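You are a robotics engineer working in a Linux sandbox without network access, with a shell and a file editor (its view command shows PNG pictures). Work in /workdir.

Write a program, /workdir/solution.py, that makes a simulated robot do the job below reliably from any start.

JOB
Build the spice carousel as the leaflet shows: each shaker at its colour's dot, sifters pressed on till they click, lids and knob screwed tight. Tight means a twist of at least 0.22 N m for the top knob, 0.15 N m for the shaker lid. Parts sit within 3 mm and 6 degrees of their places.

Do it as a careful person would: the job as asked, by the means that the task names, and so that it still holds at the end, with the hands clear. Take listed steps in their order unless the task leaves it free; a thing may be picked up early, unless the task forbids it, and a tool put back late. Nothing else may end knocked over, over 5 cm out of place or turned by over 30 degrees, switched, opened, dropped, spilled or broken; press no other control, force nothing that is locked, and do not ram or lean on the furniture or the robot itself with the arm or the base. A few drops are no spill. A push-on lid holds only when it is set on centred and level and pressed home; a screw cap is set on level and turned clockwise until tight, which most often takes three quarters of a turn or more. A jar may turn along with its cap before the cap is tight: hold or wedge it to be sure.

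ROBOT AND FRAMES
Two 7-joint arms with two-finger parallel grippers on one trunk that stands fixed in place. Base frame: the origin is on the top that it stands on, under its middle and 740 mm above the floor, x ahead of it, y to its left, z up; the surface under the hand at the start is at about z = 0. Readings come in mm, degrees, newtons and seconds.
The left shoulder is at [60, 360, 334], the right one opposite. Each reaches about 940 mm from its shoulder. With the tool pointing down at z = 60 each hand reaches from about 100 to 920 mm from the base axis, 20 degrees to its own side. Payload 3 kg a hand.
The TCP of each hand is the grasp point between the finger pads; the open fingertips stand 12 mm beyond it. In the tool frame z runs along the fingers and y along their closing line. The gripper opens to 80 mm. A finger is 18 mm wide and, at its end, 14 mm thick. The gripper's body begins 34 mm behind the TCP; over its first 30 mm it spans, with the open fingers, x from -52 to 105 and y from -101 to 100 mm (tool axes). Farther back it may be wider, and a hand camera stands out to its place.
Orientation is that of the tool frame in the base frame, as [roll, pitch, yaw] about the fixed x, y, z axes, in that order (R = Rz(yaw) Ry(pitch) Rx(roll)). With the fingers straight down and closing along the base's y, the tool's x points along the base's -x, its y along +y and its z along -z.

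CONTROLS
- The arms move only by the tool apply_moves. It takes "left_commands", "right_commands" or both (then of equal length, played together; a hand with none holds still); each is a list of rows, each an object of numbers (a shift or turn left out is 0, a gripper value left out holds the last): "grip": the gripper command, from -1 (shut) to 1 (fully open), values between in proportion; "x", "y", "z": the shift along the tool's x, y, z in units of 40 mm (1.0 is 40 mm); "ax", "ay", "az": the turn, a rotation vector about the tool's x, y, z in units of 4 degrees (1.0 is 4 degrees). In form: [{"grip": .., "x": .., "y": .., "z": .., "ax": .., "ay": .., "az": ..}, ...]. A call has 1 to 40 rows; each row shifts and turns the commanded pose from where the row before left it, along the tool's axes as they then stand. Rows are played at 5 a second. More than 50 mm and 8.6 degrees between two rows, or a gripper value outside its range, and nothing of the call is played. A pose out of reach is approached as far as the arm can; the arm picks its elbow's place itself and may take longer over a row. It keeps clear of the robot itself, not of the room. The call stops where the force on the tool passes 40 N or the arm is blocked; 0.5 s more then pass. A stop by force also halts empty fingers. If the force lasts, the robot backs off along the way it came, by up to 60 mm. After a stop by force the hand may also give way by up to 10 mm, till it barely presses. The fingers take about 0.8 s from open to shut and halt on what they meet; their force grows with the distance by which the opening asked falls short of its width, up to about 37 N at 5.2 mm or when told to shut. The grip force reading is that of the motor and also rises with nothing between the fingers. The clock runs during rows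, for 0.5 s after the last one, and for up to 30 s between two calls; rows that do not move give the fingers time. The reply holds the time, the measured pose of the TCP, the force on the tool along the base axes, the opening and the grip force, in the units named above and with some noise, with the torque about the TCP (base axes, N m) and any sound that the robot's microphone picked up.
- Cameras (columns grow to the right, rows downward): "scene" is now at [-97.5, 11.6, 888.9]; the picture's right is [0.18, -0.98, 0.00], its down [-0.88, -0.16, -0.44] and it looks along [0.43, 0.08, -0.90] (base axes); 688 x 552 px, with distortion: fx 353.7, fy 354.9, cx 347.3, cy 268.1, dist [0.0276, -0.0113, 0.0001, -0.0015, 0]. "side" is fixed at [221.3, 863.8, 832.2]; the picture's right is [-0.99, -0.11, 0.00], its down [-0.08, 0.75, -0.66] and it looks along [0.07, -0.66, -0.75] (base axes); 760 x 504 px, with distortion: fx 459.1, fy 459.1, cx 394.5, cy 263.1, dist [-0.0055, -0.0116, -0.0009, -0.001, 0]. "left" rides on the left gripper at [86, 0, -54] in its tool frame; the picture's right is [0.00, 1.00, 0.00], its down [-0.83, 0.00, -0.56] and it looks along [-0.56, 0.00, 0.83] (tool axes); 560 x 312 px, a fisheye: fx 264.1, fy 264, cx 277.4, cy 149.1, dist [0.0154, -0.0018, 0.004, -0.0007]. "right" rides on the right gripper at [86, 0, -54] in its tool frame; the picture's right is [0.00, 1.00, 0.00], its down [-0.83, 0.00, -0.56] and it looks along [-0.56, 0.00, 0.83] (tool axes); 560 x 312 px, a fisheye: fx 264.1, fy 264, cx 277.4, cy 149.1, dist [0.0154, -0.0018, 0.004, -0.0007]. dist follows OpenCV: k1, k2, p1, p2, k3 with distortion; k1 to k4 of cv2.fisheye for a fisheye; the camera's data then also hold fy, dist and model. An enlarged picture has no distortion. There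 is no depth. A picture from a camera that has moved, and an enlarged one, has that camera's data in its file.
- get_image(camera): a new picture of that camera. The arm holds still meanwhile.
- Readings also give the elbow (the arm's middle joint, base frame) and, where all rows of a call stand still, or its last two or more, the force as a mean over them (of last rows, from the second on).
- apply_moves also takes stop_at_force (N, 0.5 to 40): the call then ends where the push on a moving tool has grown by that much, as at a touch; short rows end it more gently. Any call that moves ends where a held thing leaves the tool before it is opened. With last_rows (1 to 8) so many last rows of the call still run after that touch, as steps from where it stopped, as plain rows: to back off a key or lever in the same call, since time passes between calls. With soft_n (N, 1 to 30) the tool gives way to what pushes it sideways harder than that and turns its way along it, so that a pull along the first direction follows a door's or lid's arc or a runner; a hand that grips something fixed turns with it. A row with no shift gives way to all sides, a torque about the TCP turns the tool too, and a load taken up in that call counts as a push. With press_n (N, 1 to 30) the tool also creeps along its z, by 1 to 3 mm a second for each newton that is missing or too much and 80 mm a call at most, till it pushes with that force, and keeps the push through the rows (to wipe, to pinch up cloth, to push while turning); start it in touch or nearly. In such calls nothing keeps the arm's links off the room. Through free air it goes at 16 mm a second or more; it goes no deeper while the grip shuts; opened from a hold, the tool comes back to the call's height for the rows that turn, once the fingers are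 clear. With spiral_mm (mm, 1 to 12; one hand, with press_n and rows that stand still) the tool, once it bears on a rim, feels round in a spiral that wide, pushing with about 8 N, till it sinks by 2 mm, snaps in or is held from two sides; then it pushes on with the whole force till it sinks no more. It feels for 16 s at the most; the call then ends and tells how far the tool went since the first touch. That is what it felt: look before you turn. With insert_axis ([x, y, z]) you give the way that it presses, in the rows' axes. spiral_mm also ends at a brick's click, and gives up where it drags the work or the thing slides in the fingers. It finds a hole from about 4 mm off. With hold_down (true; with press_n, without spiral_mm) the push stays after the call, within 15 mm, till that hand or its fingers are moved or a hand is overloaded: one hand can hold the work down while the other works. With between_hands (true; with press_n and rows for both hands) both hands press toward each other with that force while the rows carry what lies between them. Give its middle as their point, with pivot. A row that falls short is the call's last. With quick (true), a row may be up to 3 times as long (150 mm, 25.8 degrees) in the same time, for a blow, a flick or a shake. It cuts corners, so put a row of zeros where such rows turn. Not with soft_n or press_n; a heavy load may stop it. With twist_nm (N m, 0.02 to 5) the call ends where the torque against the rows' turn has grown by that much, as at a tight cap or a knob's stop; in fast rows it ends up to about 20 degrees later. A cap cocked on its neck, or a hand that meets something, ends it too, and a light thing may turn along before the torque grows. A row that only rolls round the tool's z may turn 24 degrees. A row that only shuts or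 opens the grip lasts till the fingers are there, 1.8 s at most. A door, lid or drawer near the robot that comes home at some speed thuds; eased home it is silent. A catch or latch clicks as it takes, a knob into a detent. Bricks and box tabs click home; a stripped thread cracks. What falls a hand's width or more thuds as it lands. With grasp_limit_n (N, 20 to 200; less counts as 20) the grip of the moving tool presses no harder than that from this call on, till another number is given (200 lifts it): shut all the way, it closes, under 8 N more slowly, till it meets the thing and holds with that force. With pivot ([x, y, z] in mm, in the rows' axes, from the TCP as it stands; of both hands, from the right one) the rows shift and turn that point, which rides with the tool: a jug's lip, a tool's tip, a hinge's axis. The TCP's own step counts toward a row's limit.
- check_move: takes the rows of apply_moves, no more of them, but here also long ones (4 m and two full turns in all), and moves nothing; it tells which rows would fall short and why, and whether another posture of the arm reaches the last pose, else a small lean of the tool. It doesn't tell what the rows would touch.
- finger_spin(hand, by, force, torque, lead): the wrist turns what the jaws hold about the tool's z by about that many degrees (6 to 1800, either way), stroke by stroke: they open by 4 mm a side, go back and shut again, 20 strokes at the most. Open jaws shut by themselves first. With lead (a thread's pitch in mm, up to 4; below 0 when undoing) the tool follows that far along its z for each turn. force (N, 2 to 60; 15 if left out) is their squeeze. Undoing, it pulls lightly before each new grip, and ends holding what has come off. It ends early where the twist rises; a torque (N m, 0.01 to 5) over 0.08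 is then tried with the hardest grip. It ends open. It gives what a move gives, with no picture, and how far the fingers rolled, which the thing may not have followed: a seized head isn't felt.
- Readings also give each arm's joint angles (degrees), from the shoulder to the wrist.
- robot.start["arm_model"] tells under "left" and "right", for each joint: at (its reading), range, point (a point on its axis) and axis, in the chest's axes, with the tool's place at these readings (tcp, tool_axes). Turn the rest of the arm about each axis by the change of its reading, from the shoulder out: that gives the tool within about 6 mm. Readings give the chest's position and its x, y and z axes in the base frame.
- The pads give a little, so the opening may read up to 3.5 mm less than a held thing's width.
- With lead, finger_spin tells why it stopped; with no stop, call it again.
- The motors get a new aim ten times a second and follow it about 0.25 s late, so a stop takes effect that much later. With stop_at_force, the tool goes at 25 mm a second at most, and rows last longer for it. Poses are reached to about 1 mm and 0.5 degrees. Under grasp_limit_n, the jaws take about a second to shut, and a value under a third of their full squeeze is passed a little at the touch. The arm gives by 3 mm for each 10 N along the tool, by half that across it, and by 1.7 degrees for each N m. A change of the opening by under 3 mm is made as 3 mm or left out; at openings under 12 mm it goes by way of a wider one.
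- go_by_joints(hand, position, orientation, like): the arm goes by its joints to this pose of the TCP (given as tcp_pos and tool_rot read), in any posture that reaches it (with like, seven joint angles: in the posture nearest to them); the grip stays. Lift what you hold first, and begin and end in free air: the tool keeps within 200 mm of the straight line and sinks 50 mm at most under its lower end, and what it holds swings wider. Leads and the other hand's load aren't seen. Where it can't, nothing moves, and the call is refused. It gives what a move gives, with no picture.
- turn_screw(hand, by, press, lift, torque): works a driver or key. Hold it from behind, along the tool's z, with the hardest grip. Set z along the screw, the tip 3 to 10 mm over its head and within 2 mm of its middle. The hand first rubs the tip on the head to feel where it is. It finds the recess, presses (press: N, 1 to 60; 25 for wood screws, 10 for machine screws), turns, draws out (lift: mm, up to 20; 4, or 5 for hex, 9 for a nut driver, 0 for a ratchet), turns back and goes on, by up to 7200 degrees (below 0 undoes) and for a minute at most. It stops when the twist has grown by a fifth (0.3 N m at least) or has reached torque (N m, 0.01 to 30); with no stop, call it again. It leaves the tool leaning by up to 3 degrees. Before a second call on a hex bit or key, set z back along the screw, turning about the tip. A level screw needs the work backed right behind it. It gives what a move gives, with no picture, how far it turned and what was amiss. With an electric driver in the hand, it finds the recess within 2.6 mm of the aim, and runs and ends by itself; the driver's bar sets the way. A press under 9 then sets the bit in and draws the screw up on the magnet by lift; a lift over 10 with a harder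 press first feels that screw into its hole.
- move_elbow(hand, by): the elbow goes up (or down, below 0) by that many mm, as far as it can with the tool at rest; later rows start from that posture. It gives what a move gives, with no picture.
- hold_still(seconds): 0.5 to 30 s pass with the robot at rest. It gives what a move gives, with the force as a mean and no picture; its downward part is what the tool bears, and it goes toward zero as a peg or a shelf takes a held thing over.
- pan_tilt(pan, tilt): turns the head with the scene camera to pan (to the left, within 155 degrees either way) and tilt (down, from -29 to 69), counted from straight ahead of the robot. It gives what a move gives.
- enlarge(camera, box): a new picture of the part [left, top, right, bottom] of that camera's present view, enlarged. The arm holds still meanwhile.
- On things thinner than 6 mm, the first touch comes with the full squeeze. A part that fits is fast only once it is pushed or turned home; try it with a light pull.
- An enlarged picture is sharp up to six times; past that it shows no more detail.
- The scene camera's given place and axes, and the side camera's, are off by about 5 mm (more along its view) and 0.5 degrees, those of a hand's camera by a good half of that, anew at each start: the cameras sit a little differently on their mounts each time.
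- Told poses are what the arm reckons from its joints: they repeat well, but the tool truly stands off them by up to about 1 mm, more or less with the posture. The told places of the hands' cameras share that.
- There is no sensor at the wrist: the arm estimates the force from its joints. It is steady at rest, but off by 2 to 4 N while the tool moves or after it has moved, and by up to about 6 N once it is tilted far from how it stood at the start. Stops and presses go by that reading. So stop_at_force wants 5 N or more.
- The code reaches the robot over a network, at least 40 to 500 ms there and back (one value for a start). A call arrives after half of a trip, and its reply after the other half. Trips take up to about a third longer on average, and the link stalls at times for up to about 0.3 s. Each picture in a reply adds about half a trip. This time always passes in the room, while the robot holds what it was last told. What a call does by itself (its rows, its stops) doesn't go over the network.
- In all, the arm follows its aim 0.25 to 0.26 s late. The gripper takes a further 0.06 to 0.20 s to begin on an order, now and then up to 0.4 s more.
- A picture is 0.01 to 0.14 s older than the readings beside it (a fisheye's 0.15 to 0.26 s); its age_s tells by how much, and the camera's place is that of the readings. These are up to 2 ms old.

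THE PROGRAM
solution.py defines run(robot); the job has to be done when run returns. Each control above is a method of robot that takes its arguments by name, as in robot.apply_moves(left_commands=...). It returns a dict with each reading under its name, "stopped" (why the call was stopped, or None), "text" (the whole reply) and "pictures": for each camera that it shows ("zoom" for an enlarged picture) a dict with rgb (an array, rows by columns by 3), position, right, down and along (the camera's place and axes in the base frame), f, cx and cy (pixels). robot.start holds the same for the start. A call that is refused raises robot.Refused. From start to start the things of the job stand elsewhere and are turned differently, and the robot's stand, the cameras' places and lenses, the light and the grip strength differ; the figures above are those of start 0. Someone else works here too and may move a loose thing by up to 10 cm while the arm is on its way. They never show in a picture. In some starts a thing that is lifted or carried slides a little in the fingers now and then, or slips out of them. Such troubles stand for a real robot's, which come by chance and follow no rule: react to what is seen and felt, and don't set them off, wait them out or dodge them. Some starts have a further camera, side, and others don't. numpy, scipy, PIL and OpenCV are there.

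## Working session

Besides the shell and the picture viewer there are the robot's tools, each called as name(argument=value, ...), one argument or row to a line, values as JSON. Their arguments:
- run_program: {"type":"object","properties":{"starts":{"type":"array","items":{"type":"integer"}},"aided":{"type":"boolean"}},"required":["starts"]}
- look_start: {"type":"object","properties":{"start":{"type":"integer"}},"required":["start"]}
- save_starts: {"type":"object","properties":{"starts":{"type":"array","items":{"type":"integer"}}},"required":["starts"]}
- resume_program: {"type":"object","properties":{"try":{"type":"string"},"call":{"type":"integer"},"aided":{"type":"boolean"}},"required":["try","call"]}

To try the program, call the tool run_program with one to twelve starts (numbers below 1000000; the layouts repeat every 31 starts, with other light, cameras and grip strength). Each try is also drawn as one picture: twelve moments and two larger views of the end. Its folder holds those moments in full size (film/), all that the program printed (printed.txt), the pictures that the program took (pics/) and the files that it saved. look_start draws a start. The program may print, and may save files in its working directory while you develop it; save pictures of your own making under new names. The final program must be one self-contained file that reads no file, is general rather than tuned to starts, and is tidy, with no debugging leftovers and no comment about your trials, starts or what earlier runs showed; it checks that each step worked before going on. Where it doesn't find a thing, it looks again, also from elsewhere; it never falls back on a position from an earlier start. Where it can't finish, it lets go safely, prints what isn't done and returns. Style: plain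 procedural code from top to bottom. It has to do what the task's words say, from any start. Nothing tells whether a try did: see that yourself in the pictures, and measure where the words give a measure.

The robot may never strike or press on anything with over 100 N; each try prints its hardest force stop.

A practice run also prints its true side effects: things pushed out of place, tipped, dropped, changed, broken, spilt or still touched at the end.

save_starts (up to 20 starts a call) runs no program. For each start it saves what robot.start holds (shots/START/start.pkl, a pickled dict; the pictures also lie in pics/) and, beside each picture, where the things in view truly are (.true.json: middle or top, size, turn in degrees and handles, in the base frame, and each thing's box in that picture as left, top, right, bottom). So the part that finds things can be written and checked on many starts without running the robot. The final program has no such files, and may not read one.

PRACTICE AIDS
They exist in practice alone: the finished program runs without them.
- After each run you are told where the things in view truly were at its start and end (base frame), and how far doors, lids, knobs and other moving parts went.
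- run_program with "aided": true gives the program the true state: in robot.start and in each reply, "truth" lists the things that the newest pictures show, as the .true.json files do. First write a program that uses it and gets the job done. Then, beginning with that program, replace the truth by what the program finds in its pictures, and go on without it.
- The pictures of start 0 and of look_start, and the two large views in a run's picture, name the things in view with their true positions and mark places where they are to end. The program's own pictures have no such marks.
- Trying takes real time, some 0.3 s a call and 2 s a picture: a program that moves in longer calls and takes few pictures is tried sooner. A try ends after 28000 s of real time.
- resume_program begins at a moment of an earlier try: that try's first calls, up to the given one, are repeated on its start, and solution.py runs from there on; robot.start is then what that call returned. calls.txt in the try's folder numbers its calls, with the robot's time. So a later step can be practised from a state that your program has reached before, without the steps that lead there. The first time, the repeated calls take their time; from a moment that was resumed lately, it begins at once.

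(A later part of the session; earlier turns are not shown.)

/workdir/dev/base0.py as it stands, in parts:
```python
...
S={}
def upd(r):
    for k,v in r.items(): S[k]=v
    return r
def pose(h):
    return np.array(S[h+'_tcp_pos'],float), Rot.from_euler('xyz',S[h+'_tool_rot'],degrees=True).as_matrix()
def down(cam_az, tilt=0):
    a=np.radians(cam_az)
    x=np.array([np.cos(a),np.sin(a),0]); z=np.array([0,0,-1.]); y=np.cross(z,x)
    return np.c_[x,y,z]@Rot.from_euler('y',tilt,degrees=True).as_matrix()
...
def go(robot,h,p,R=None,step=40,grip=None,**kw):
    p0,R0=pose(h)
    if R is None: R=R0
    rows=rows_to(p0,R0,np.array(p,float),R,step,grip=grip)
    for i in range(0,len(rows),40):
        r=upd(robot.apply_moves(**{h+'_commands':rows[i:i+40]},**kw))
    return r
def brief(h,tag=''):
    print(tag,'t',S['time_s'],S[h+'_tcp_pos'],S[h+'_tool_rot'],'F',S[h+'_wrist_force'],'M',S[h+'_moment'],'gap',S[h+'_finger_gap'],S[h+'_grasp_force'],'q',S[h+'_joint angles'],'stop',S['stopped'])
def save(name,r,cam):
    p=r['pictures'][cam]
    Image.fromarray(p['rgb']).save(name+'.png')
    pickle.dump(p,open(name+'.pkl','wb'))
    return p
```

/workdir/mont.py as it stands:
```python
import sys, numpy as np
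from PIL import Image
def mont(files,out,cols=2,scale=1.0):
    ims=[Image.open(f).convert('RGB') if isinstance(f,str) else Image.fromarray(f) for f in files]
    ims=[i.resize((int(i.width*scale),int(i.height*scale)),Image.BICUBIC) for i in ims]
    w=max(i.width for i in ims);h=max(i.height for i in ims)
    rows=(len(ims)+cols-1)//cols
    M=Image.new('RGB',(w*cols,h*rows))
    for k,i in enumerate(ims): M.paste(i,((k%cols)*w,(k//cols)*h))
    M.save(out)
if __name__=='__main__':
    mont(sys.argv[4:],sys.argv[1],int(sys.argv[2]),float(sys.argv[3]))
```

View /workdir/v/a.png

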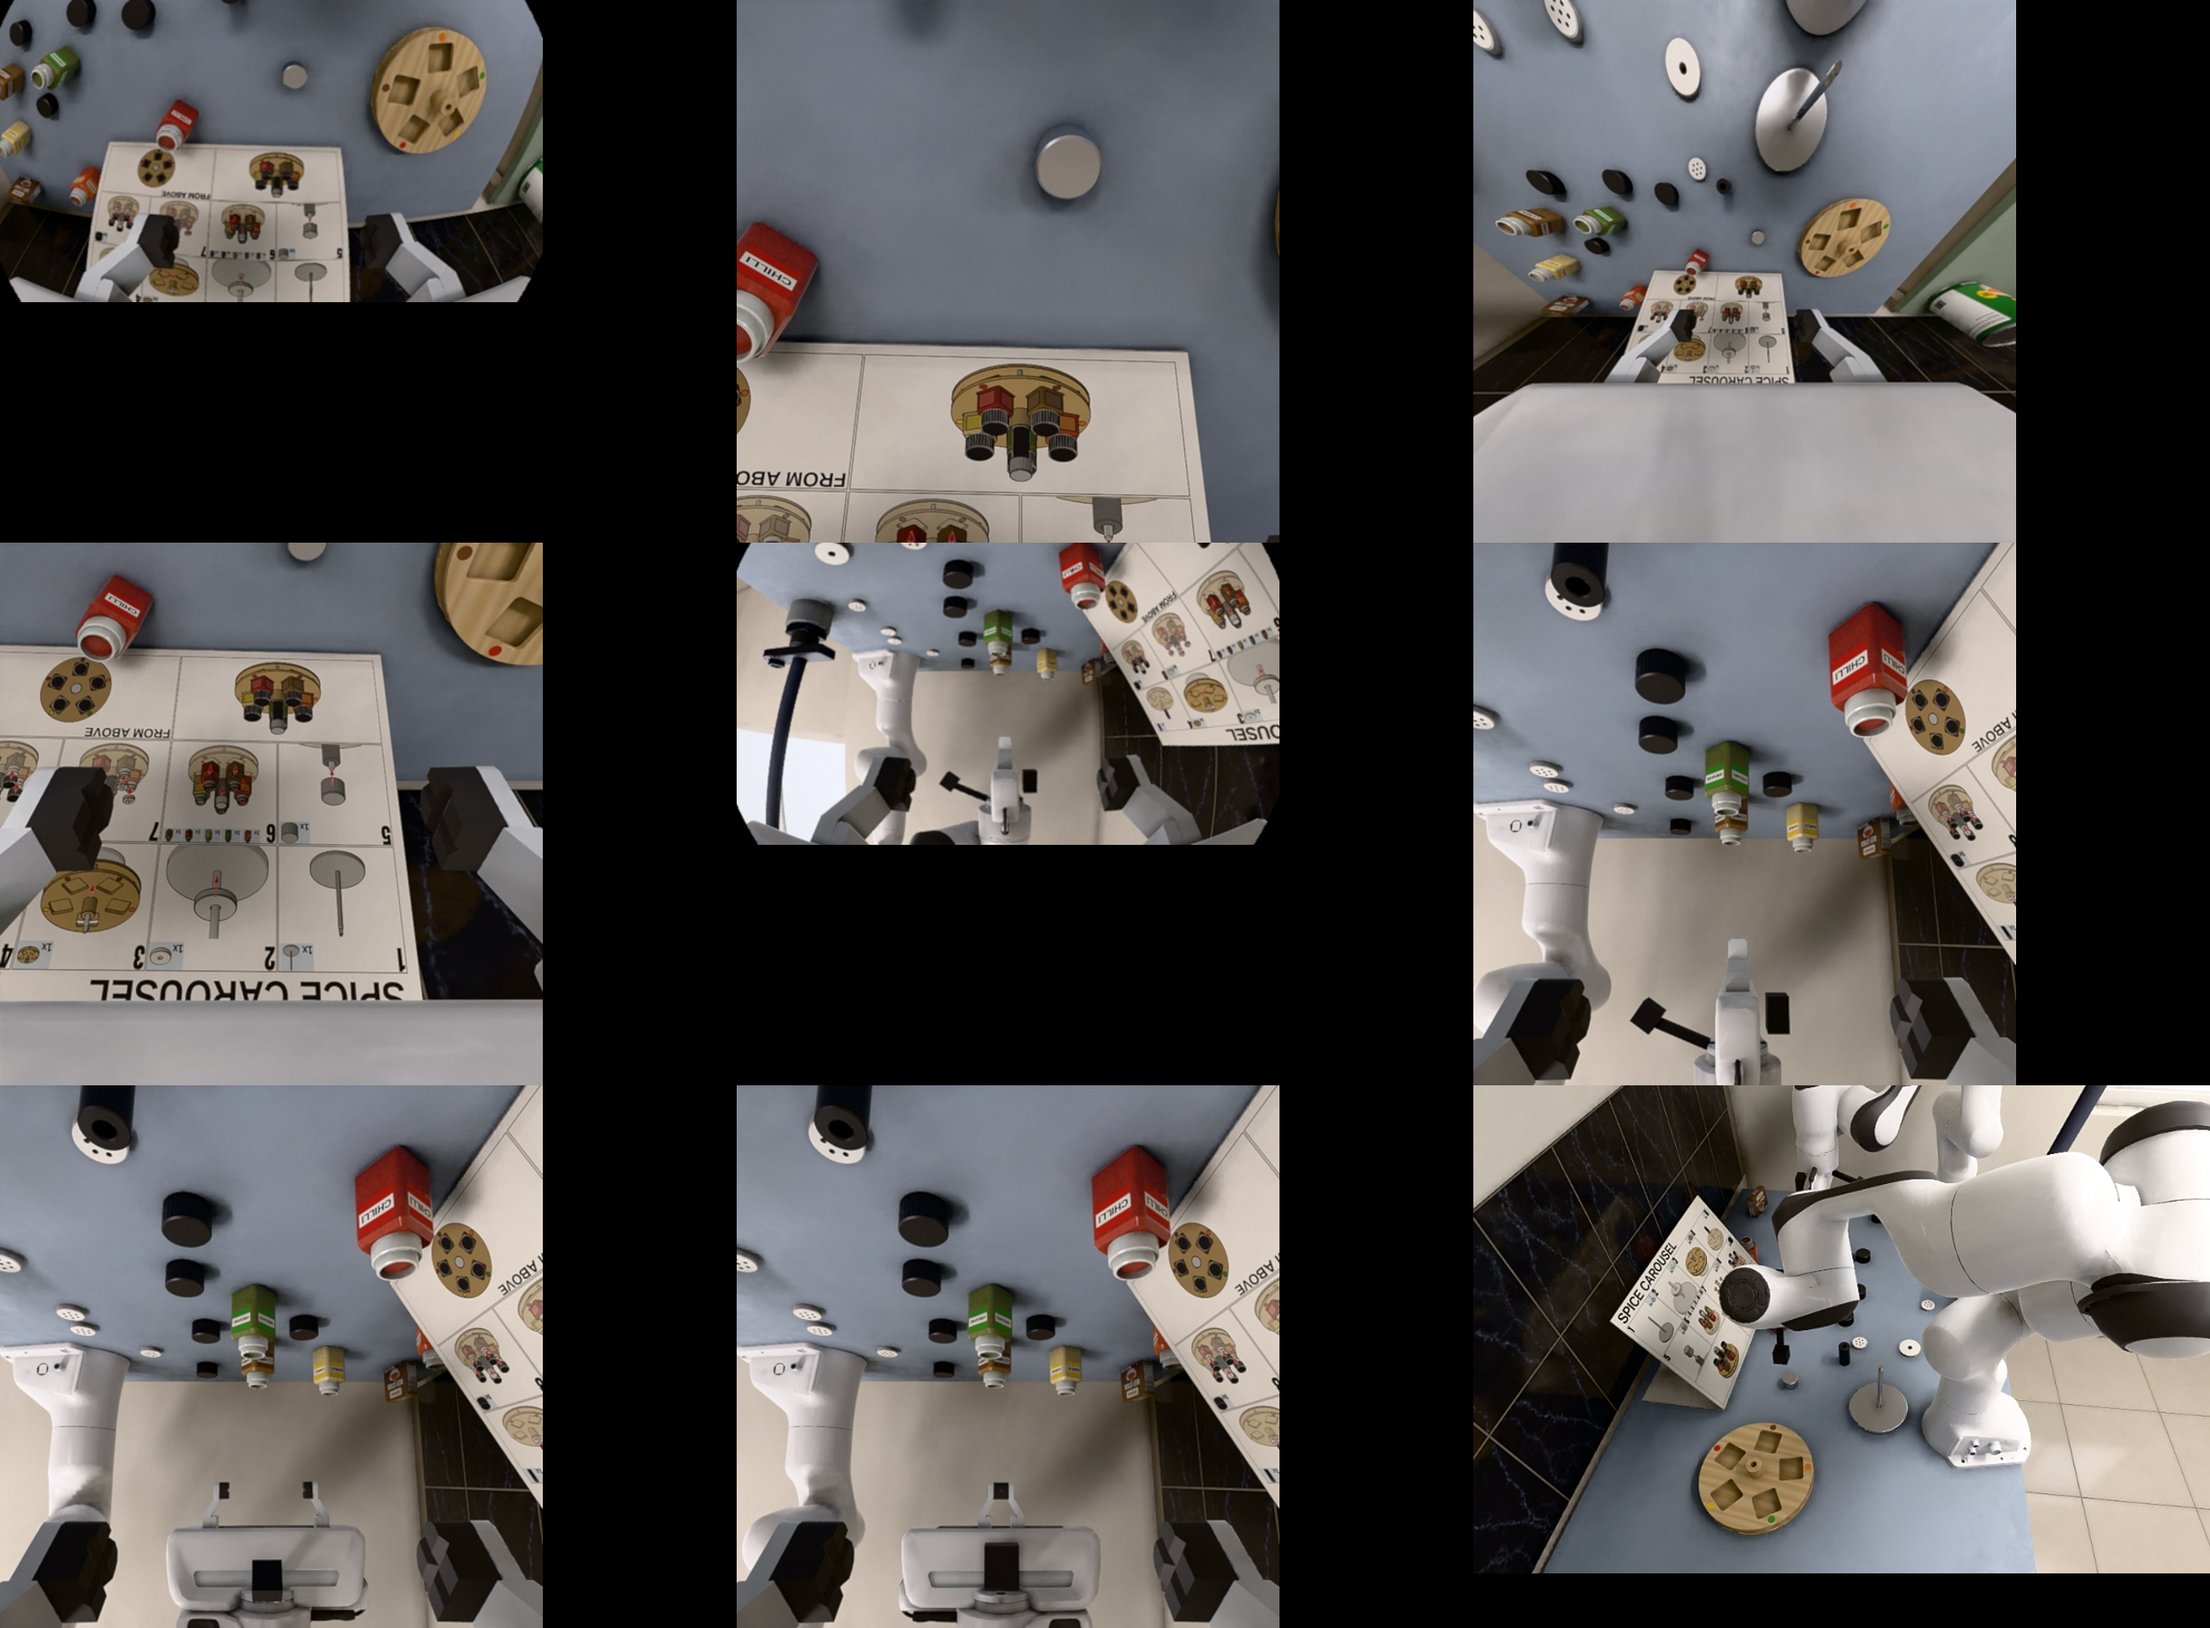

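```bash
cd /workdir; cat >> dev/base0.py <<'EOF'
CAMPOS=np.array([86.,0,-54]); CAMROT=np.array([[0,-0.8264,-0.5631],[1,0,0],[0,-0.5631,0.8264]])
def fishpix(h,P):
    p,R=pose(h); c=p+R@CAMPOS; v=(np.asarray(P,float)-c)@(R@CAMROT)
    th=np.arctan2(np.hypot(v[0],v[1]),v[2]); rr=264*th*(1+0.0154*th**2)
    return np.array([277.4,149.1])+rr*v[:2]/max(1e-9,np.hypot(v[0],v[1])), np.linalg.norm(v)
def zoom(robot,h,P,rad,name=None):
    uv,d=fishpix(h,P); w=max(20,264*np.arctan(rad/d))
    box=[int(max(0,uv[0]-w)),int(max(0,uv[1]-w)),int(min(560,uv[0]+w)),int(min(312,uv[1]+w))]
    try: r=robot.enlarge(camera=h,box=box)
    except robot.Refused as e:
        print('refused',name,box,e); return None
    p=r['pictures']['zoom']; p['tcp']=pose(h); p['hand']=h
    p['other']=pose('left' if h=='right' else 'right')
    if name: save(name,r,'zoom')
    return p
def view(robot,h,P,az,elev,dist):
    # camera axis through P from azimuth az, elevation elev
    R=down(az,-(55.73-elev))
    along=R@CAMROT[:,2]
    p=np.array(P,float)-along*dist-R@CAMPOS
    return p,R
EOF
cat dev/base0.py > solution.py; cat >> solution.py <<'EOF'
def run(robot):
    upd(robot.start)
    go(robot,'right',[400,-80,300],down(180))
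    go(robot,'left',[400,250,330],down(180))
    go(robot,'left',[400,250,330],down(90))
    # the right hand seen from its end and from both faces
    p,R=view(robot,'left',[400,-80,350],90,5,260); print(p)
    go(robot,'left',p,R); brief('left')
    upd(robot.hold_still(seconds=1))
    zoom(robot,'left',[400,-80,350],130,'g0')
    go(robot,'right',[400,-20,300],down(90)); upd(robot.hold_still(seconds=1))
    zoom(robot,'left',[400,-20,350],130,'g1')
    go(robot,'right',[400,-20,300],down(180))
    go(robot,'right',[400,-20,300],down(270)); upd(robot.hold_still(seconds=1))
    zoom(robot,'left',[400,-20,350],130,'g2')
    zoom(robot,'left',[400,-20,315],65,'g3')
    go(robot,'right',[400,-80,300],down(180))
    go(robot,'left',[400,250,330],down(90))
    go(robot,'right',[400,-300,330],down(180))
    # calibration views of the sifter
    P=np.array([287,149,10.])
    k=0
    for az,el,d in [(90,56,330),(135,56,330),(180,56,330),(225,56,330),(270,56,330),(300,56,330),(270,75,300),(180,75,300),(90,75,300),(90,45,380)]:
        p,R=view(robot,'left',P,az,el,d)
        go(robot,'left',p,R); upd(robot.hold_still(seconds=0.5)); brief('left',k)
        zoom(robot,'left',P,40,f'c{k}_s'); zoom(robot,'left',P,200,f'c{k}_w'); k+=1
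    # the rack
    P=np.array([448,515,30.]); k=0
    go(robot,'left',[400,300,330],down(180))
    for az,el,d in [(180,85,300),(250,56,300),(270,25,330)]:
        p,R=view(robot,'left',P,az,el,d)
        go(robot,'left',p,R); upd(robot.hold_still(seconds=0.5)); brief('left',k)
        zoom(robot,'left',P,130,f'r{k}'); zoom(robot,'left',P+[0,0,20],50,f'r{k}_h'); k+=1
    go(robot,'left',[400,300,330],down(180))
    # the rest from the right hand
    go(robot,'left',[450,480,330],down(180))
    for name,P,rad,az,el,d in [('jar',[389,-247,50],55,200,30,230),('jar2',[389,-247,60],45,200,70,230),('lid',[310,-28,12],35,230,35,260),('sleeve',[317,208,30],45,270,35,260),('knob',[431,285,12],30,250,40,260),('foot',[227,332,80],110,280,30,300),('tip',[227,332,145],22,280,20,200),('ring',[164,153,5],35,300,45,280)]:
        p,R=view(robot,'right',P,az,el,d)
        p0,R0=pose('right')
        go(robot,'right',[p0[0],p0[1],280]); go(robot,'right',[p[0],p[1],280],R)
        go(robot,'right',p,R,stop_at_force=10) if 0 else go(robot,'right',p,R)
        upd(robot.hold_still(seconds=0.5)); brief('right',name)
        zoom(robot,'right',P,rad,'o_'+name)
EOF
```

```text
(no output)
```

run_program(
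  starts=[0],
)

```text
start 0: the program ran to its end; ended at 124 s after 112 calls; force stops 0; side effects: none; picture: runs/004_start0/film.png
truly, at the start (base frame, mm): carousel foot middle [227.0, 332.0, 79.0], turned 83.0 degrees; glide ring middle [164.0, 153.0, 5.0], turned 142.0 degrees; jar rack middle [448.0, 515.0, 31.0], turned -6.0 degrees; handle sleeve middle [317.0, 208.0, 30.0], turned -165.0 degrees; cumin shaker middle [389.0, -247.0, 42.0], turned -124.0 degrees; chilli shaker middle [498.0, 112.0, 42.0], turned -37.0 degrees; garlic shaker middle [517.0, -303.0, 42.0], turned -119.0 degrees; oregano shaker middle [386.0, -86.0, 42.0], turned 131.0 degrees; paprika shaker middle [636.0, -132.0, 42.0], turned -167.0 degrees; top knob middle [431.0, 285.0, 12.0], turned -143.0 degrees; sifter middle [287.0, 149.0, 5.0], turned 104.0 degrees; shaker lid middle [331.0, 72.0, 12.0], turned 147.0 degrees; sifter middle [120.0, -2.0, 5.0], turned -167.0 degrees; shaker lid middle [310.0, -28.0, 12.0], turned -169.0 degrees; sifter middle [130.0, -133.0, 5.0], turned -99.0 degrees; shaker lid middle [459.0, -170.0, 12.0], turned 154.0 degrees
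truly, at the end (base frame, mm): carousel foot middle [227.0, 332.0, 79.0], turned 83.0 degrees; glide ring middle [164.0, 153.0, 5.0], turned 142.0 degrees; jar rack middle [448.0, 515.0, 31.0], turned -6.0 degrees; handle sleeve middle [317.0, 208.0, 30.0], turned -165.0 degrees; cumin shaker middle [389.0, -247.0, 42.0], turned -124.0 degrees; chilli shaker middle [498.0, 112.0, 42.0], turned -37.0 degrees; garlic shaker middle [517.0, -303.0, 42.0], turned -119.0 degrees; oregano shaker middle [386.0, -86.0, 42.0], turned 131.0 degrees; paprika shaker middle [636.0, -132.0, 42.0], turned -167.0 degrees; top knob middle [431.0, 285.0, 12.0], turned -143.0 degrees; sifter middle [287.0, 149.0, 5.0], turned 104.0 degrees; shaker lid middle [331.0, 72.0, 12.0], turned 147.0 degrees; sifter middle [120.0, -2.0, 5.0], turned -167.0 degrees; shaker lid middle [310.0, -28.0, 12.0], turned -169.0 degrees; sifter middle [130.0, -133.0, 5.0], turned -99.0 degrees; shaker lid middle [459.0, -170.0, 12.0], turned 154.0 degrees
 [-179.8, -19.1, -111.8] F [-0.2, -0.5, 0.8] M [-0.03, -0.08, 0.06] gap 80.0 0.1 q [97.5, -85.4, -76.2, 166.8, -66.7, 71.6, -208.7] stop None
8 t 65.1 [283.2, 138.4, 220.2] [-179.8, -19.1, -111.8] F [-0.2, -0.4, 0.8] M [-0.03, -0.08, 0.06] gap 80.0 0.0 q [97.5, -85.4, -76.2, 166.8, -66.7, 71.6, -208.7] stop None
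9 t 67.9 [283.2, 138.4, 220.2] [-179.8, -19.1, -111.8] F [-0.1, -0.4, 0.8] M [-0.03, -0.08, 0.06] gap 80.0 0.0 q [97.5, -85.4, -76.2, 166.8, -66.7, 71.6, -208.7] stop None
0 t 71.6 [288.8, 145.3, 225.4] [-179.3, -18.4, -115.0] F [-0.2, 0.0, 0.9] M [0.07, -0.37, -0.05] gap 80.0 0.0 q [100.5, -98.7, -77.1, 165.0, -71.4, 85.2, -208.8] stop None
refused r0_h [259, 336, 309, 312] 336 is not a number from 0 to 312
1 t 74.2 [290.5, 148.6, 226.5] [-179.6, -18.0, -114.9] F [-1.2, 0.6, 1.0] M [0.14, -0.46, 0.05] gap 80.0 0.0 q [100.2, -98.5, -76.6, 164.8, -70.8, 85.8, -209.2] stop None
refused r1_h [259, 333, 308, 312] 333 is not a number from 0 to 312
2 t 78.0 [446.9, 317.9, 167.9] [-179.9, 30.6, -89.7] F [1.2, 2.3, 1.6] M [-0.44, -0.09, 0.04] gap 80.0 0.1 q [106.0, -66.3, -83.9, 145.6, -81.3, 102.9, -199.1] stop None
jar t 85.8 [329.5, -286.4, 280.3] [179.0, 17.9, -166.5] F [-0.2, -0.4, 1.1] M [-0.07, -0.05, 0.05] gap 80.0 0.1 q [-40.0, -98.7, 54.8, 173.9, 69.7, 90.8, -47.0] stop None
jar2 t 90.5 [350.8, -271.1, 248.8] [179.6, 4.9, -163.5] F [-1.2, -2.1, 0.9] M [0.23, -0.22, 0.1] gap 80.0 0.0 q [-43.7, -79.7, 61.6, 165.0, 63.9, 83.9, -47.3] stop None
lid t 95.5 [238.4, -114.2, 257.0] [179.9, 20.4, -130.0] F [-2.3, -2.2, 0.1] M [0.23, -0.35, 0.0] gap 80.0 0.0 q [-1.2, -98.6, 64.8, 173.9, 80.2, 86.7, -44.5] stop None
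sleeve t 101.2 [317.6, 94.6, 158.9] [-180.0, 20.7, -89.8] F [0.2, -1.5, -0.6] M [0.14, -0.05, -0.03] gap 80.0 0.0 q [-38.9, -49.8, 97.8, 136.6, 88.8, 54.5, -89.2] stop None
knob t 107.7 [396.0, 188.6, 154.5] [-179.4, 16.6, -110.3] F [-4.8, -4.8, 8.9] M [0.44, -0.66, 0.09] gap 80.0 0.1 q [-65.3, -45.2, 119.7, 113.6, 67.0, 41.2, -53.6] stop None
foot t 113.0 [254.4, 175.2, 218.4] [-179.8, 25.5, -79.9] F [-0.9, -2.4, 0.7] M [0.32, -0.13, 0.02] gap 80.0 0.0 q [-44.3, -17.5, 113.9, 132.0, 61.7, 30.7, -78.1] stop None
tip t 117.8 [241.6, 246.1, 218.9] [179.8, 35.8, -80.4] F [-0.2, -1.0, -1.4] M [0.1, -0.06, 0.03] gap 80.0 0.0 q [-54.1, -25.8, 125.0, 121.7, 82.8, 32.4, -89.8] stop None
ring t 123.9 [215.5, 64.2, 165.8] [180.0, 10.5, -59.7] F [-2.6, -2.2, 0.3] M [0.08, -0.43, -0.16] gap 80.0 0.1 q [-39.2, 3.3, 107.7, 150.6, 12.4, 24.5, -62.9] stop None
```

```bash
cd /workdir; d=$(ls -d runs/* | tail -1); cat $d/printed.txt | cut -c1-220; cd $d; python3 ../../mont.py ../../v/a.png 2 1.3 g0.png g1.png g2.png g3.png;  python3 ../../mont.py ../../v/b.png 4 0.9 r?.png r?_h.png o_*.png
```

```text
[400.          82.7718873  405.05836938]
 t 8.7 [400.4, 82.3, 404.6] [-179.6, 50.6, 90.4] F [-0.5, 1.9, 1.5] M [0.15, -0.1, -0.04] gap 80.0 0.0 q [54.9, -36.0, -24.4, 151.0, 43.8, 41.8, -86.9] stop None
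0 t 35.1 [286.2, 247.2, 229.6] [-179.8, -0.3, 90.1] F [1.4, -0.4, 0.8] M [0.03, 0.05, -0.05] gap 80.0 0.0 q [65.4, -65.2, -47.3, 173.8, -45.5, 69.9, -29.4] stop None
1 t 38.6 [254.7, 234.0, 229.5] [-180.0, -0.3, 111.1] F [1.4, 0.3, 1.3] M [0.05, 0.04, -0.24] gap 80.0 0.1 q [88.2, -96.2, -61.9, 173.7, -62.6, 99.5, 13.6] stop None
2 t 41.4 [254.7, 234.0, 229.5] [-180.0, -0.3, 111.1] F [1.5, 0.3, 1.1] M [0.05, 0.05, -0.24] gap 80.0 0.0 q [88.2, -96.2, -61.9, 173.7, -62.6, 99.5, 13.6] stop None
3 t 44.2 [253.8, 233.6, 229.5] [180.0, -0.3, 111.6] F [1.7, -0.1, 0.5] M [0.1, -0.03, -0.13] gap 80.0 0.0 q [88.1, -96.1, -61.8, 173.8, -62.4, 99.3, 14.1] stop None
4 t 47.1 [253.8, 233.6, 229.5] [180.0, -0.3, 111.6] F [1.7, -0.1, 0.5] M [0.09, -0.03, -0.14] gap 80.0 0.1 q [88.1, -96.1, -61.8, 173.8, -62.4, 99.3, 14.1] stop None
5 t 54.0 [336.7, 62.8, 228.2] [179.8, 0.0, -59.9] F [1.2, 1.3, 2.0] M [-0.03, -0.08, -0.02] gap 80.0 0.0 q [131.2, -81.9, -75.0, 145.4, -72.9, 91.7, -141.9] stop None
6 t 58.9 [287.0, 135.3, 220.7] [-179.7, -19.3, -90.3] F [0.3, -0.1, 2.4] M [0.15, -0.29, -0.22] gap 80.0 0.2 q [87.9, -64.3, -67.6, 171.5, -59.7, 48.9, -193.2] stop None
7 t 62.2 [283.2, 138.4, 220.2] [-179.8, -19.1, -111.8] F [-0.2, -0.5, 0.8] M [-0.03, -0.08, 0.06] gap 80.0 0.1 q [97.5, -85.4, -76.2, 166.8, -66.7, 71.6, -208.7] stop None
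8 t 65.1 [283.2, 138.4, 220.2] [-179.8, -19.1, -111.8] F [-0.2, -0.4, 0.8] M [-0.03, -0.08, 0.06] gap 80.0 0.0 q [97.5, -85.4, -76.2, 166.8, -66.7, 71.6, -208.7] stop None
9 t 67.9 [283.2, 138.4, 220.2] [-179.8, -19.1, -111.8] F [-0.1, -0.4, 0.8] M [-0.03, -0.08, 0.06] gap 80.0 0.0 q [97.5, -85.4, -76.2, 166.8, -66.7, 71.6, -208.7] stop None
0 t 71.6 [288.8, 145.3, 225.4] [-179.3, -18.4, -115.0] F [-0.2, 0.0, 0.9] M [0.07, -0.37, -0.05] gap 80.0 0.0 q [100.5, -98.7, -77.1, 165.0, -71.4, 85.2, -208.8] stop None
refused r0_h [259, 336, 309, 312] 336 is not a number from 0 to 312
1 t 74.2 [290.5, 148.6, 226.5] [-179.6, -18.0, -114.9] F [-1.2, 0.6, 1.0] M [0.14, -0.46, 0.05] gap 80.0 0.0 q [100.2, -98.5, -76.6, 164.8, -70.8, 85.8, -209.2] stop None
refused r1_h [259, 333, 308, 312] 333 is not a number from 0 to 312
2 t 78.0 [446.9, 317.9, 167.9] [-179.9, 30.6, -89.7] F [1.2, 2.3, 1.6] M [-0.44, -0.09, 0.04] gap 80.0 0.1 q [106.0, -66.3, -83.9, 145.6, -81.3, 102.9, -199.1] stop None
jar t 85.8 [329.5, -286.4, 280.3] [179.0, 17.9, -166.5] F [-0.2, -0.4, 1.1] M [-0.07, -0.05, 0.05] gap 80.0 0.1 q [-40.0, -98.7, 54.8, 173.9, 69.7, 90.8, -47.0] stop None
jar2 t 90.5 [350.8, -271.1, 248.8] [179.6, 4.9, -163.5] F [-1.2, -2.1, 0.9] M [0.23, -0.22, 0.1] gap 80.0 0.0 q [-43.7, -79.7, 61.6, 165.0, 63.9, 83.9, -47.3] stop None
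lid t 95.5 [238.4, -114.2, 257.0] [179.9, 20.4, -130.0] F [-2.3, -2.2, 0.1] M [0.23, -0.35, 0.0] gap 80.0 0.0 q [-1.2, -98.6, 64.8, 173.9, 80.2, 86.7, -44.5] stop None
sleeve t 101.2 [317.6, 94.6, 158.9] [-180.0, 20.7, -89.8] F [0.2, -1.5, -0.6] M [0.14, -0.05, -0.03] gap 80.0 0.0 q [-38.9, -49.8, 97.8, 136.6, 88.8, 54.5, -89.2] stop None
knob t 107.7 [396.0, 188.6, 154.5] [-179.4, 16.6, -110.3] F [-4.8, -4.8, 8.9] M [0.44, -0.66, 0.09] gap 80.0 0.1 q [-65.3, -45.2, 119.7, 113.6, 67.0, 41.2, -53.6] stop None
foot t 113.0 [254.4, 175.2, 218.4] [-179.8, 25.5, -79.9] F [-0.9, -2.4, 0.7] M [0.32, -0.13, 0.02] gap 80.0 0.0 q [-44.3, -17.5, 113.9, 132.0, 61.7, 30.7, -78.1] stop None
tip t 117.8 [241.6, 246.1, 218.9] [179.8, 35.8, -80.4] F [-0.2, -1.0, -1.4] M [0.1, -0.06, 0.03] gap 80.0 0.0 q [-54.1, -25.8, 125.0, 121.7, 82.8, 32.4, -89.8] stop None
ring t 123.9 [215.5, 64.2, 165.8] [180.0, 10.5, -59.7] F [-2.6, -2.2, 0.3] M [0.08, -0.43, -0.16] gap 80.0 0.1 q [-39.2, 3.3, 107.7, 150.6, 12.4, 24.5, -62.9] stop None
```

View /workdir/v/a.png

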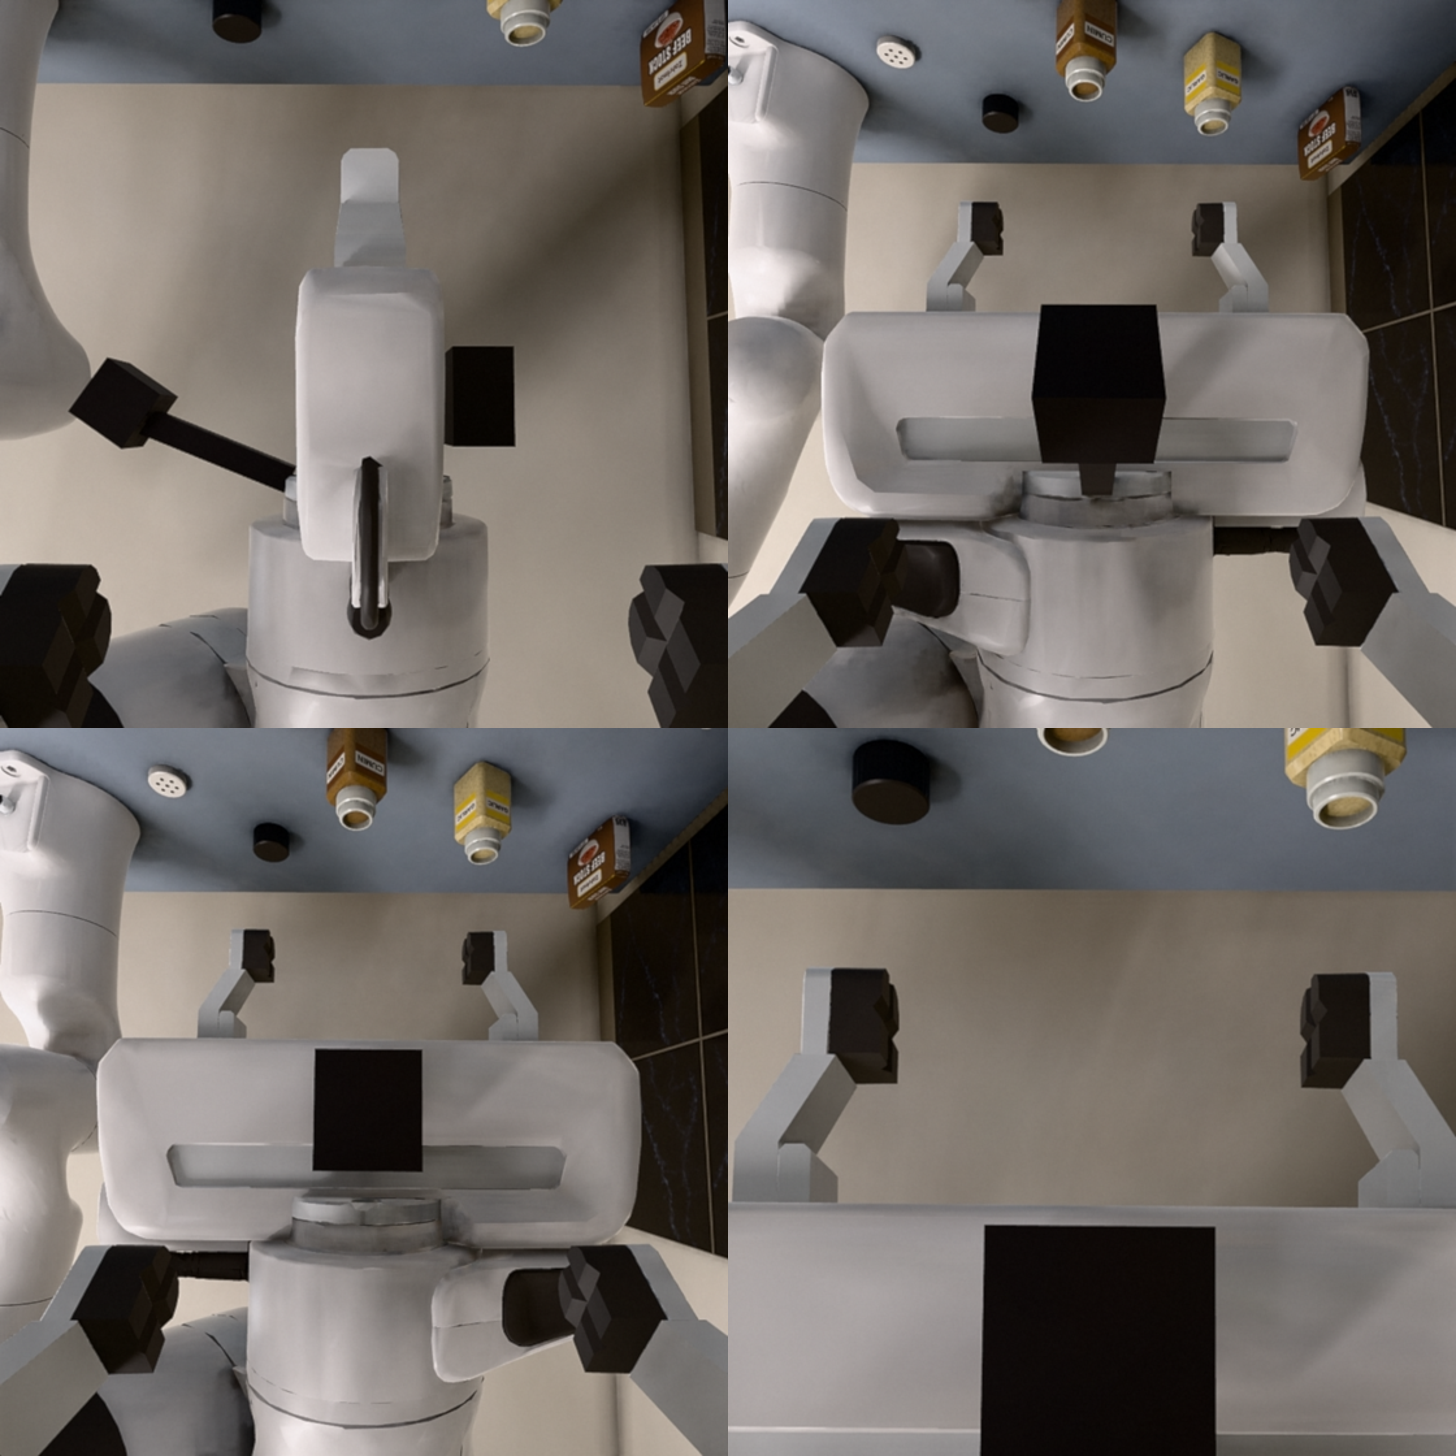

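View /workdir/v/b.png

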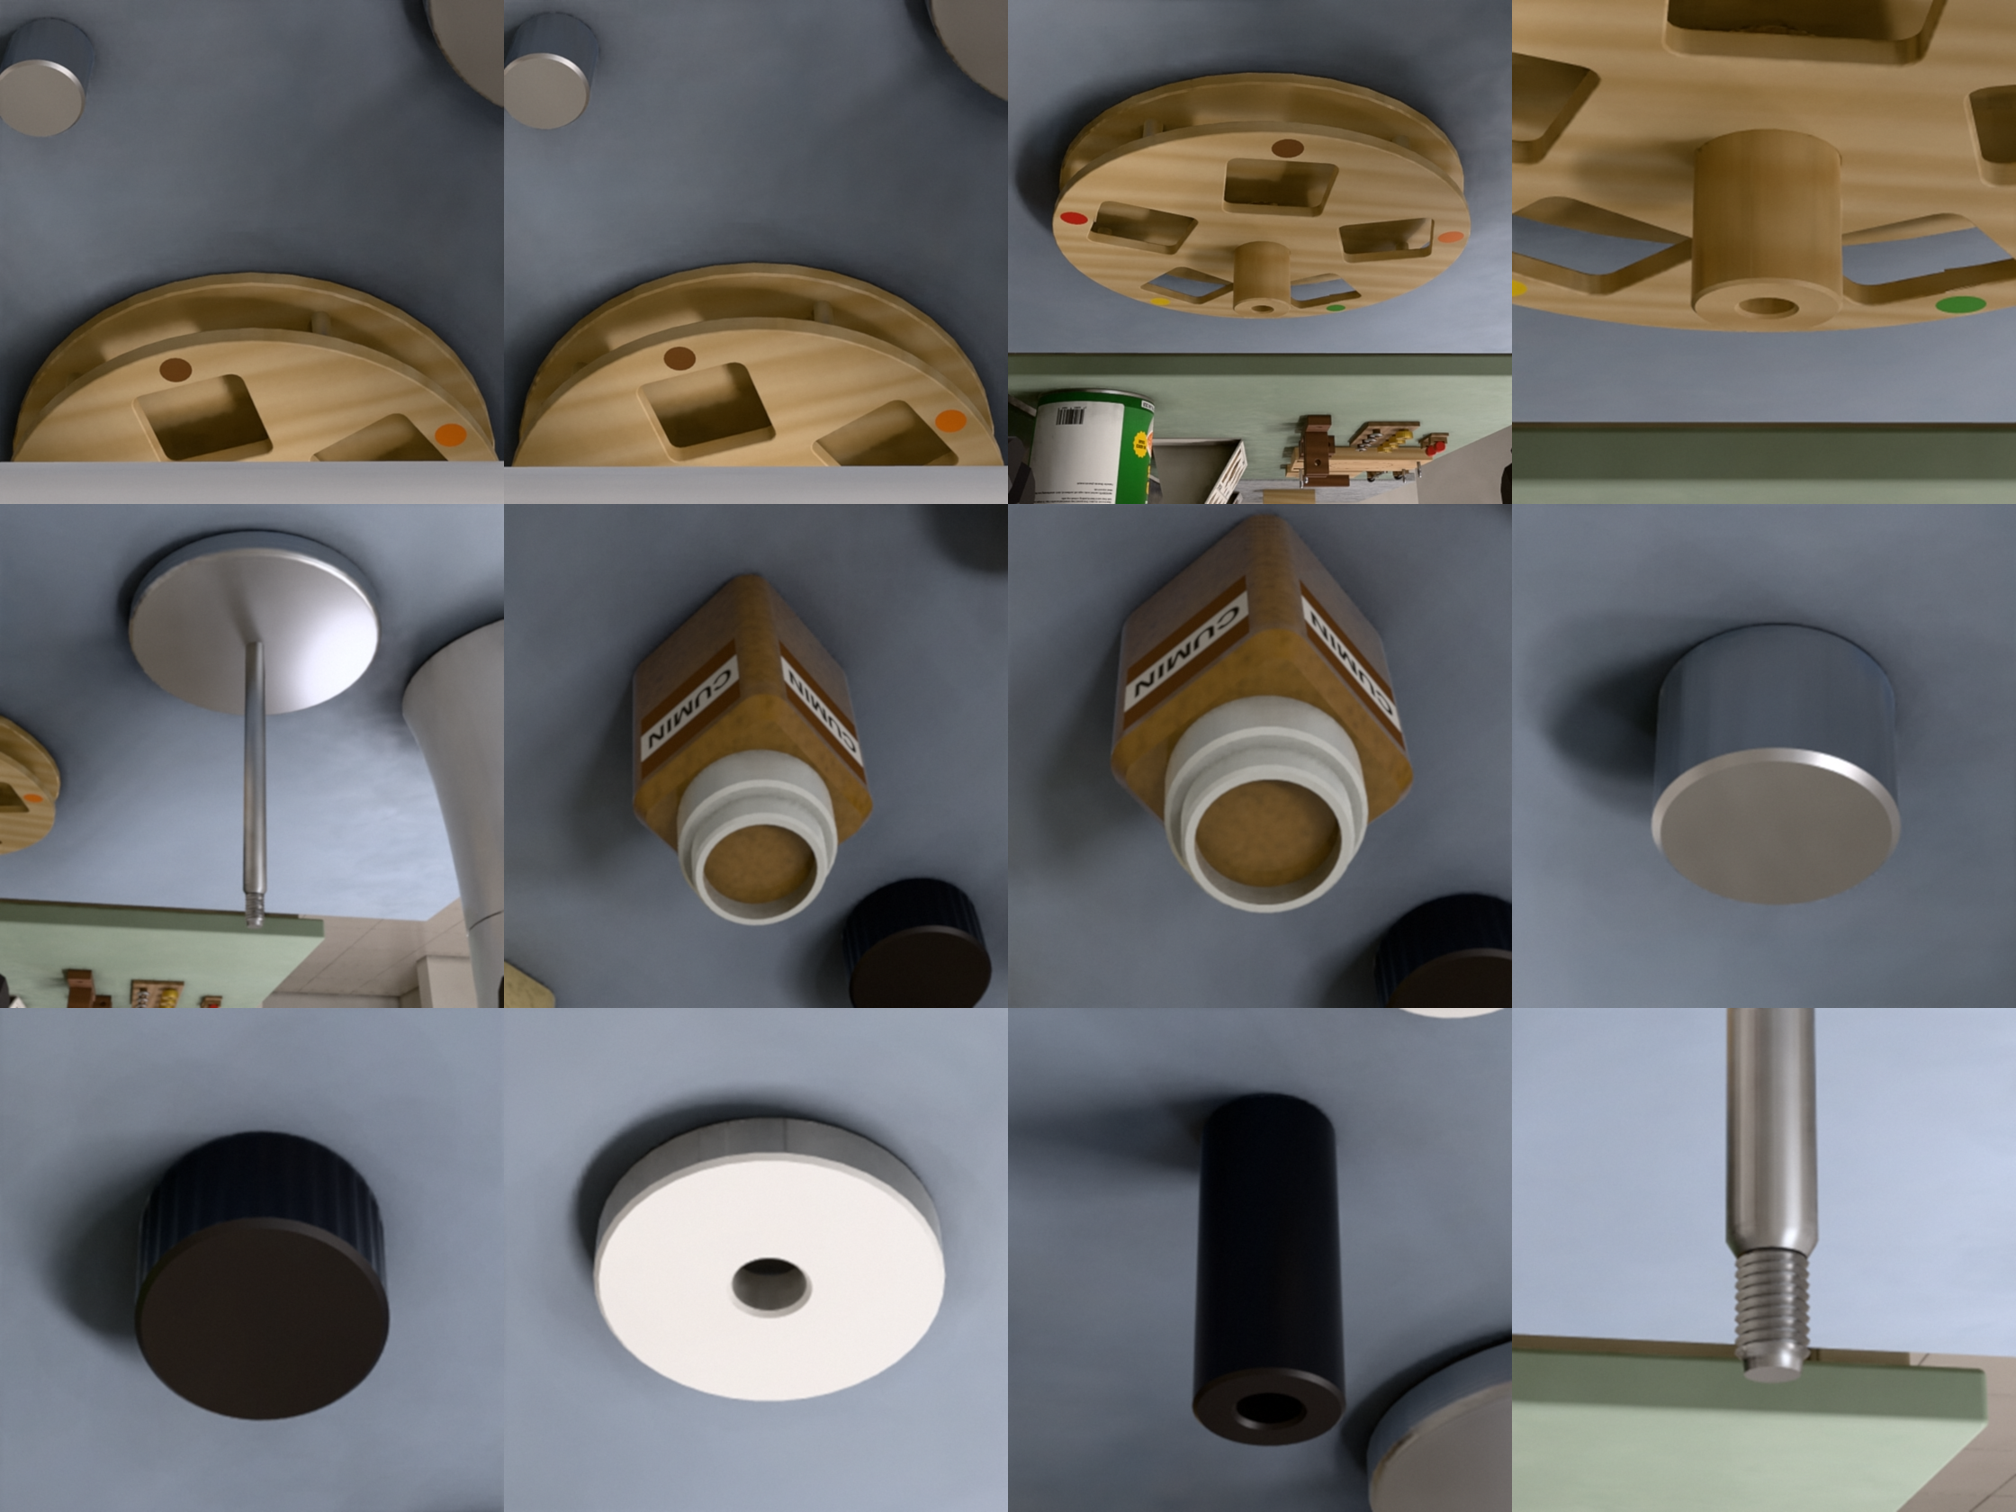

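```bash
cd /workdir; cat >> dev/base0.py <<'EOF'
ARM={}
def arm_init(start):
    for h in ('left','right'):
        m=start['arm_model'][h]; c=np.array(start['chest position'],float)
        ax=np.array(m['axis'],float); ax/=np.linalg.norm(ax,axis=1)[:,None]
        ARM[h]=dict(at=np.array(m['at']),rng=np.array(m['range']),pt=np.array(m['point'])+c,ax=ax,tcp=np.array(m['tcp'])+c,R=Rot.from_matrix(np.array(m['tool_axes']).T).as_matrix())
def fk(h,q):
    m=ARM[h]; Rs=Rot.from_rotvec(m['ax']*np.radians(q-m['at'])[:,None]).as_matrix()
    R=np.eye(3); t=np.zeros(3); P=np.zeros((7,3)); A=np.zeros((7,3))
    for i in range(7):
        P[i]=R@m['pt'][i]+t; A[i]=R@m['ax'][i]
        R=R@Rs[i]; t=P[i]-R@m['pt'][i]
    return R@m['tcp']+t,R@m['R'],P,A
def ik(h,p,R,q3=0.):
    m=ARM[h]; s=m['ax'][0][2]; d=p-m['pt'][0]; az=np.degrees(np.arctan2(d[1],d[0]))
    yaw=np.degrees(np.arctan2(-R[0,1],R[1,1]))
    q7=(az-yaw+45+180)%360-225
    if m['ax'][6][2]>0: q7=(yaw-az+45+180)%360-225
    q=np.array([s*az,10,q3,120,0,50,q7]); free=[0,1,3,4,5,6]
    for it in range(40):
        pp,RR,P,A=fk(h,q)
        e=np.r_[p-pp,300*Rot.from_matrix(R@RR.T).as_rotvec()]
        if np.linalg.norm(e)<0.2: break
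        J=np.r_[np.cross(A,pp-P).T,300*A.T][:,free]
        dq=np.degrees(np.linalg.solve(J.T@J+100*np.eye(6),J.T@e))
        q[free]+=dq*min(1,25/np.abs(dq).max())
    else: return None
    q[6]=(q[6]+225)%360-225
    return q
def goj(robot,h,p,R):
    q=ik(h,np.array(p,float),R)
    if q is None or (q<ARM[h]['rng'][:,0]).any() or (q>ARM[h]['rng'][:,1]).any():
        print('no ik',h,p,q); return False
    t=S['time_s']
    try:
        r=upd(robot.go_by_joints(hand=h,position=[float(x) for x in p],orientation=Rot.from_matrix(R).as_euler('xyz',degrees=True).tolist(),like=q.tolist()))
    except robot.Refused as e:
        print('refused',e); return False
    print('goj',h,np.round(p,1),np.round(q,1),'dt',round(S['time_s']-t,1)); brief(h,'    ')
    return True
EOF
python3 - <<'EOF'
exec(open('dev/base0.py').read())
st=pickle.load(open('shots/0/start.pkl','rb')); arm_init(st)
np.set_printoptions(precision=2,suppress=True)
for h,q in [('left',[97.5, -85.4, -76.2, 166.8, -66.7, 71.6, -208.7]),('right',[-54.1, -25.8, 125.0, 121.7, 82.8, 32.4, -89.8])]:
    p,R,_,_=fk(h,np.array(q)); print(p,Rot.from_matrix(R).as_euler('xyz',degrees=True))
for h in ('left','right'):
  for p,az in [([400,0,200],180),([400,0,200],90),([400,0,200],270),([300,500,55],200)]:
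    t=time.time(); print(h,p,az,ik(h,np.array(p,float),down(az)),round(time.time()-t,4))
EOF
```

```text
[283.2  138.42 220.24] [-179.74  -19.11 -111.89]
[241.64 246.15 219.1 ] [179.75  35.82 -80.34]
left [400, 0, 200] 180 [ 46.63   2.41   0.   137.26  -0.    40.33  46.64] 0.0011
left [400, 0, 200] 90 [ 46.63   2.41   0.   137.26  -0.    40.33 -43.37] 0.0007
left [400, 0, 200] 270 [  46.63    2.41    0.    137.26   -0.     40.33 -223.36] 0.0005
left [300, 500, 55] 200 [-30.29   3.39   0.   175.68  -0.08   0.94 -10.21] 0.001
right [400, 0, 200] 180 [ 46.64   2.41   0.   137.26  -0.    40.33  46.64] 0.0005
right [400, 0, 200] 90 [  46.65    2.41    0.    137.26   -0.     40.33 -223.36] 0.0005
right [400, 0, 200] 270 [ 46.64   2.41   0.   137.25  -0.    40.34 -43.36] 0.0005
right [300, 500, 55] 200 None 0.0061
```

```bash
cd /workdir; cat dev/base0.py > solution.py; cat >> solution.py <<'EOF'
def run(robot):
    upd(robot.start); arm_init(robot.start)
    np.set_printoptions(precision=2,suppress=True)
    go(robot,'left',[500,400,330],down(180))
    goj(robot,'left',[450,600,330],down(210))
    goj(robot,'right',[400,-80,300],down(180))
    upd(robot.hold_still(seconds=0.5)); brief('right')
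    upd(robot.hold_still(seconds=1)); brief('right')
    for k in range(3):
        go(robot,'right',[400,-80,300],down(180)); brief('right','fix')
    for d in (0.2,0.2,0.2,0.5,-0.5,-0.2,0,0):
        upd(robot.apply_moves(right_commands=[dict(x=d/40)])); brief('right',d)
    for k in range(2):
        go(robot,'right',[400,20,250],down(220)); brief('right','far')
    for k in range(2):
        go(robot,'right',[400,-80,300],down(180)); brief('right','back')
    P=np.array([287,149,10.]); k=0
    for az,el,d in [(245,56,330),(200,56,330),(150,56,330),(110,56,330),(290,56,330),(340,56,330),(380,56,330),(245,80,300),(160,80,300),(330,80,300),(245,40,380),(245,80,240)]:
        p,R=view(robot,'right',P,az,el,d)
        if goj(robot,'right',p,R):
            upd(robot.hold_still(seconds=0.5))
            zoom(robot,'right',P,40,f'c{k}_s'); zoom(robot,'right',P,200,f'c{k}_w')
        k+=1
    for name,P,rad,az,el,d in [('jarA',[498,112,50],55,230,25,230),('jarB',[498,112,70],35,230,25,200),('jarC',[498,112,70],40,230,85,230),('jarD',[498,112,70],40,180,55,200),('jarE',[498,112,70],40,280,55,200),
         ('lidA',[331,72,12],35,230,80,250),('lidB',[331,72,12],35,330,25,280),('sifA',[287,149,5],28,330,25,280),
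         ('sleeveA',[317,208,50],35,270,85,230),('knobA',[431,285,12],30,250,80,250),('footA',[227,332,12],80,300,85,340),('tipA',[227,332,145],22,300,60,170),('tipB',[227,332,145],22,340,20,200),('ringA',[164,153,5],35,300,85,250),
         ('mastA',[0,0,100],160,0,15,380),('mastB',[0,0,100],160,320,30,380),('mastC',[0,0,100],160,50,30,380)]:
        p,R=view(robot,'right',P,az,el,d)
        p0,R0=pose('right')
        go(robot,'right',[p0[0],p0[1],max(p0[2],260)])
        if goj(robot,'right',[p[0],p[1],max(p[2],260)],R):
            go(robot,'right',p,R)
            upd(robot.hold_still(seconds=0.5)); brief('right',name)
            zoom(robot,'right',P,rad,'o_'+name)
    p0,R0=pose('right')
    go(robot,'right',[p0[0],p0[1],300])
    goj(robot,'right',[400,-300,300],down(180))
    P=np.array([448,515,30.]); k=0
    for az,el,d in [(200,85,330),(250,56,330),(150,56,330),(90,56,330),(290,56,330),(270,20,330),(200,56,250)]:
        p,R=view(robot,'left',P,az,el,d)
        p0,R0=pose('left')
        go(robot,'left',[p0[0],p0[1],max(p0[2],260)])
        if goj(robot,'left',[p[0],p[1],max(p[2],260)],R):
            go(robot,'left',p,R); upd(robot.hold_still(seconds=0.5)); brief('left',k)
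            zoom(robot,'left',P,130,f'r{k}'); zoom(robot,'left',P+[0,0,20],50,f'r{k}_h')
        k+=1
EOF
```

```text
(no output)
```

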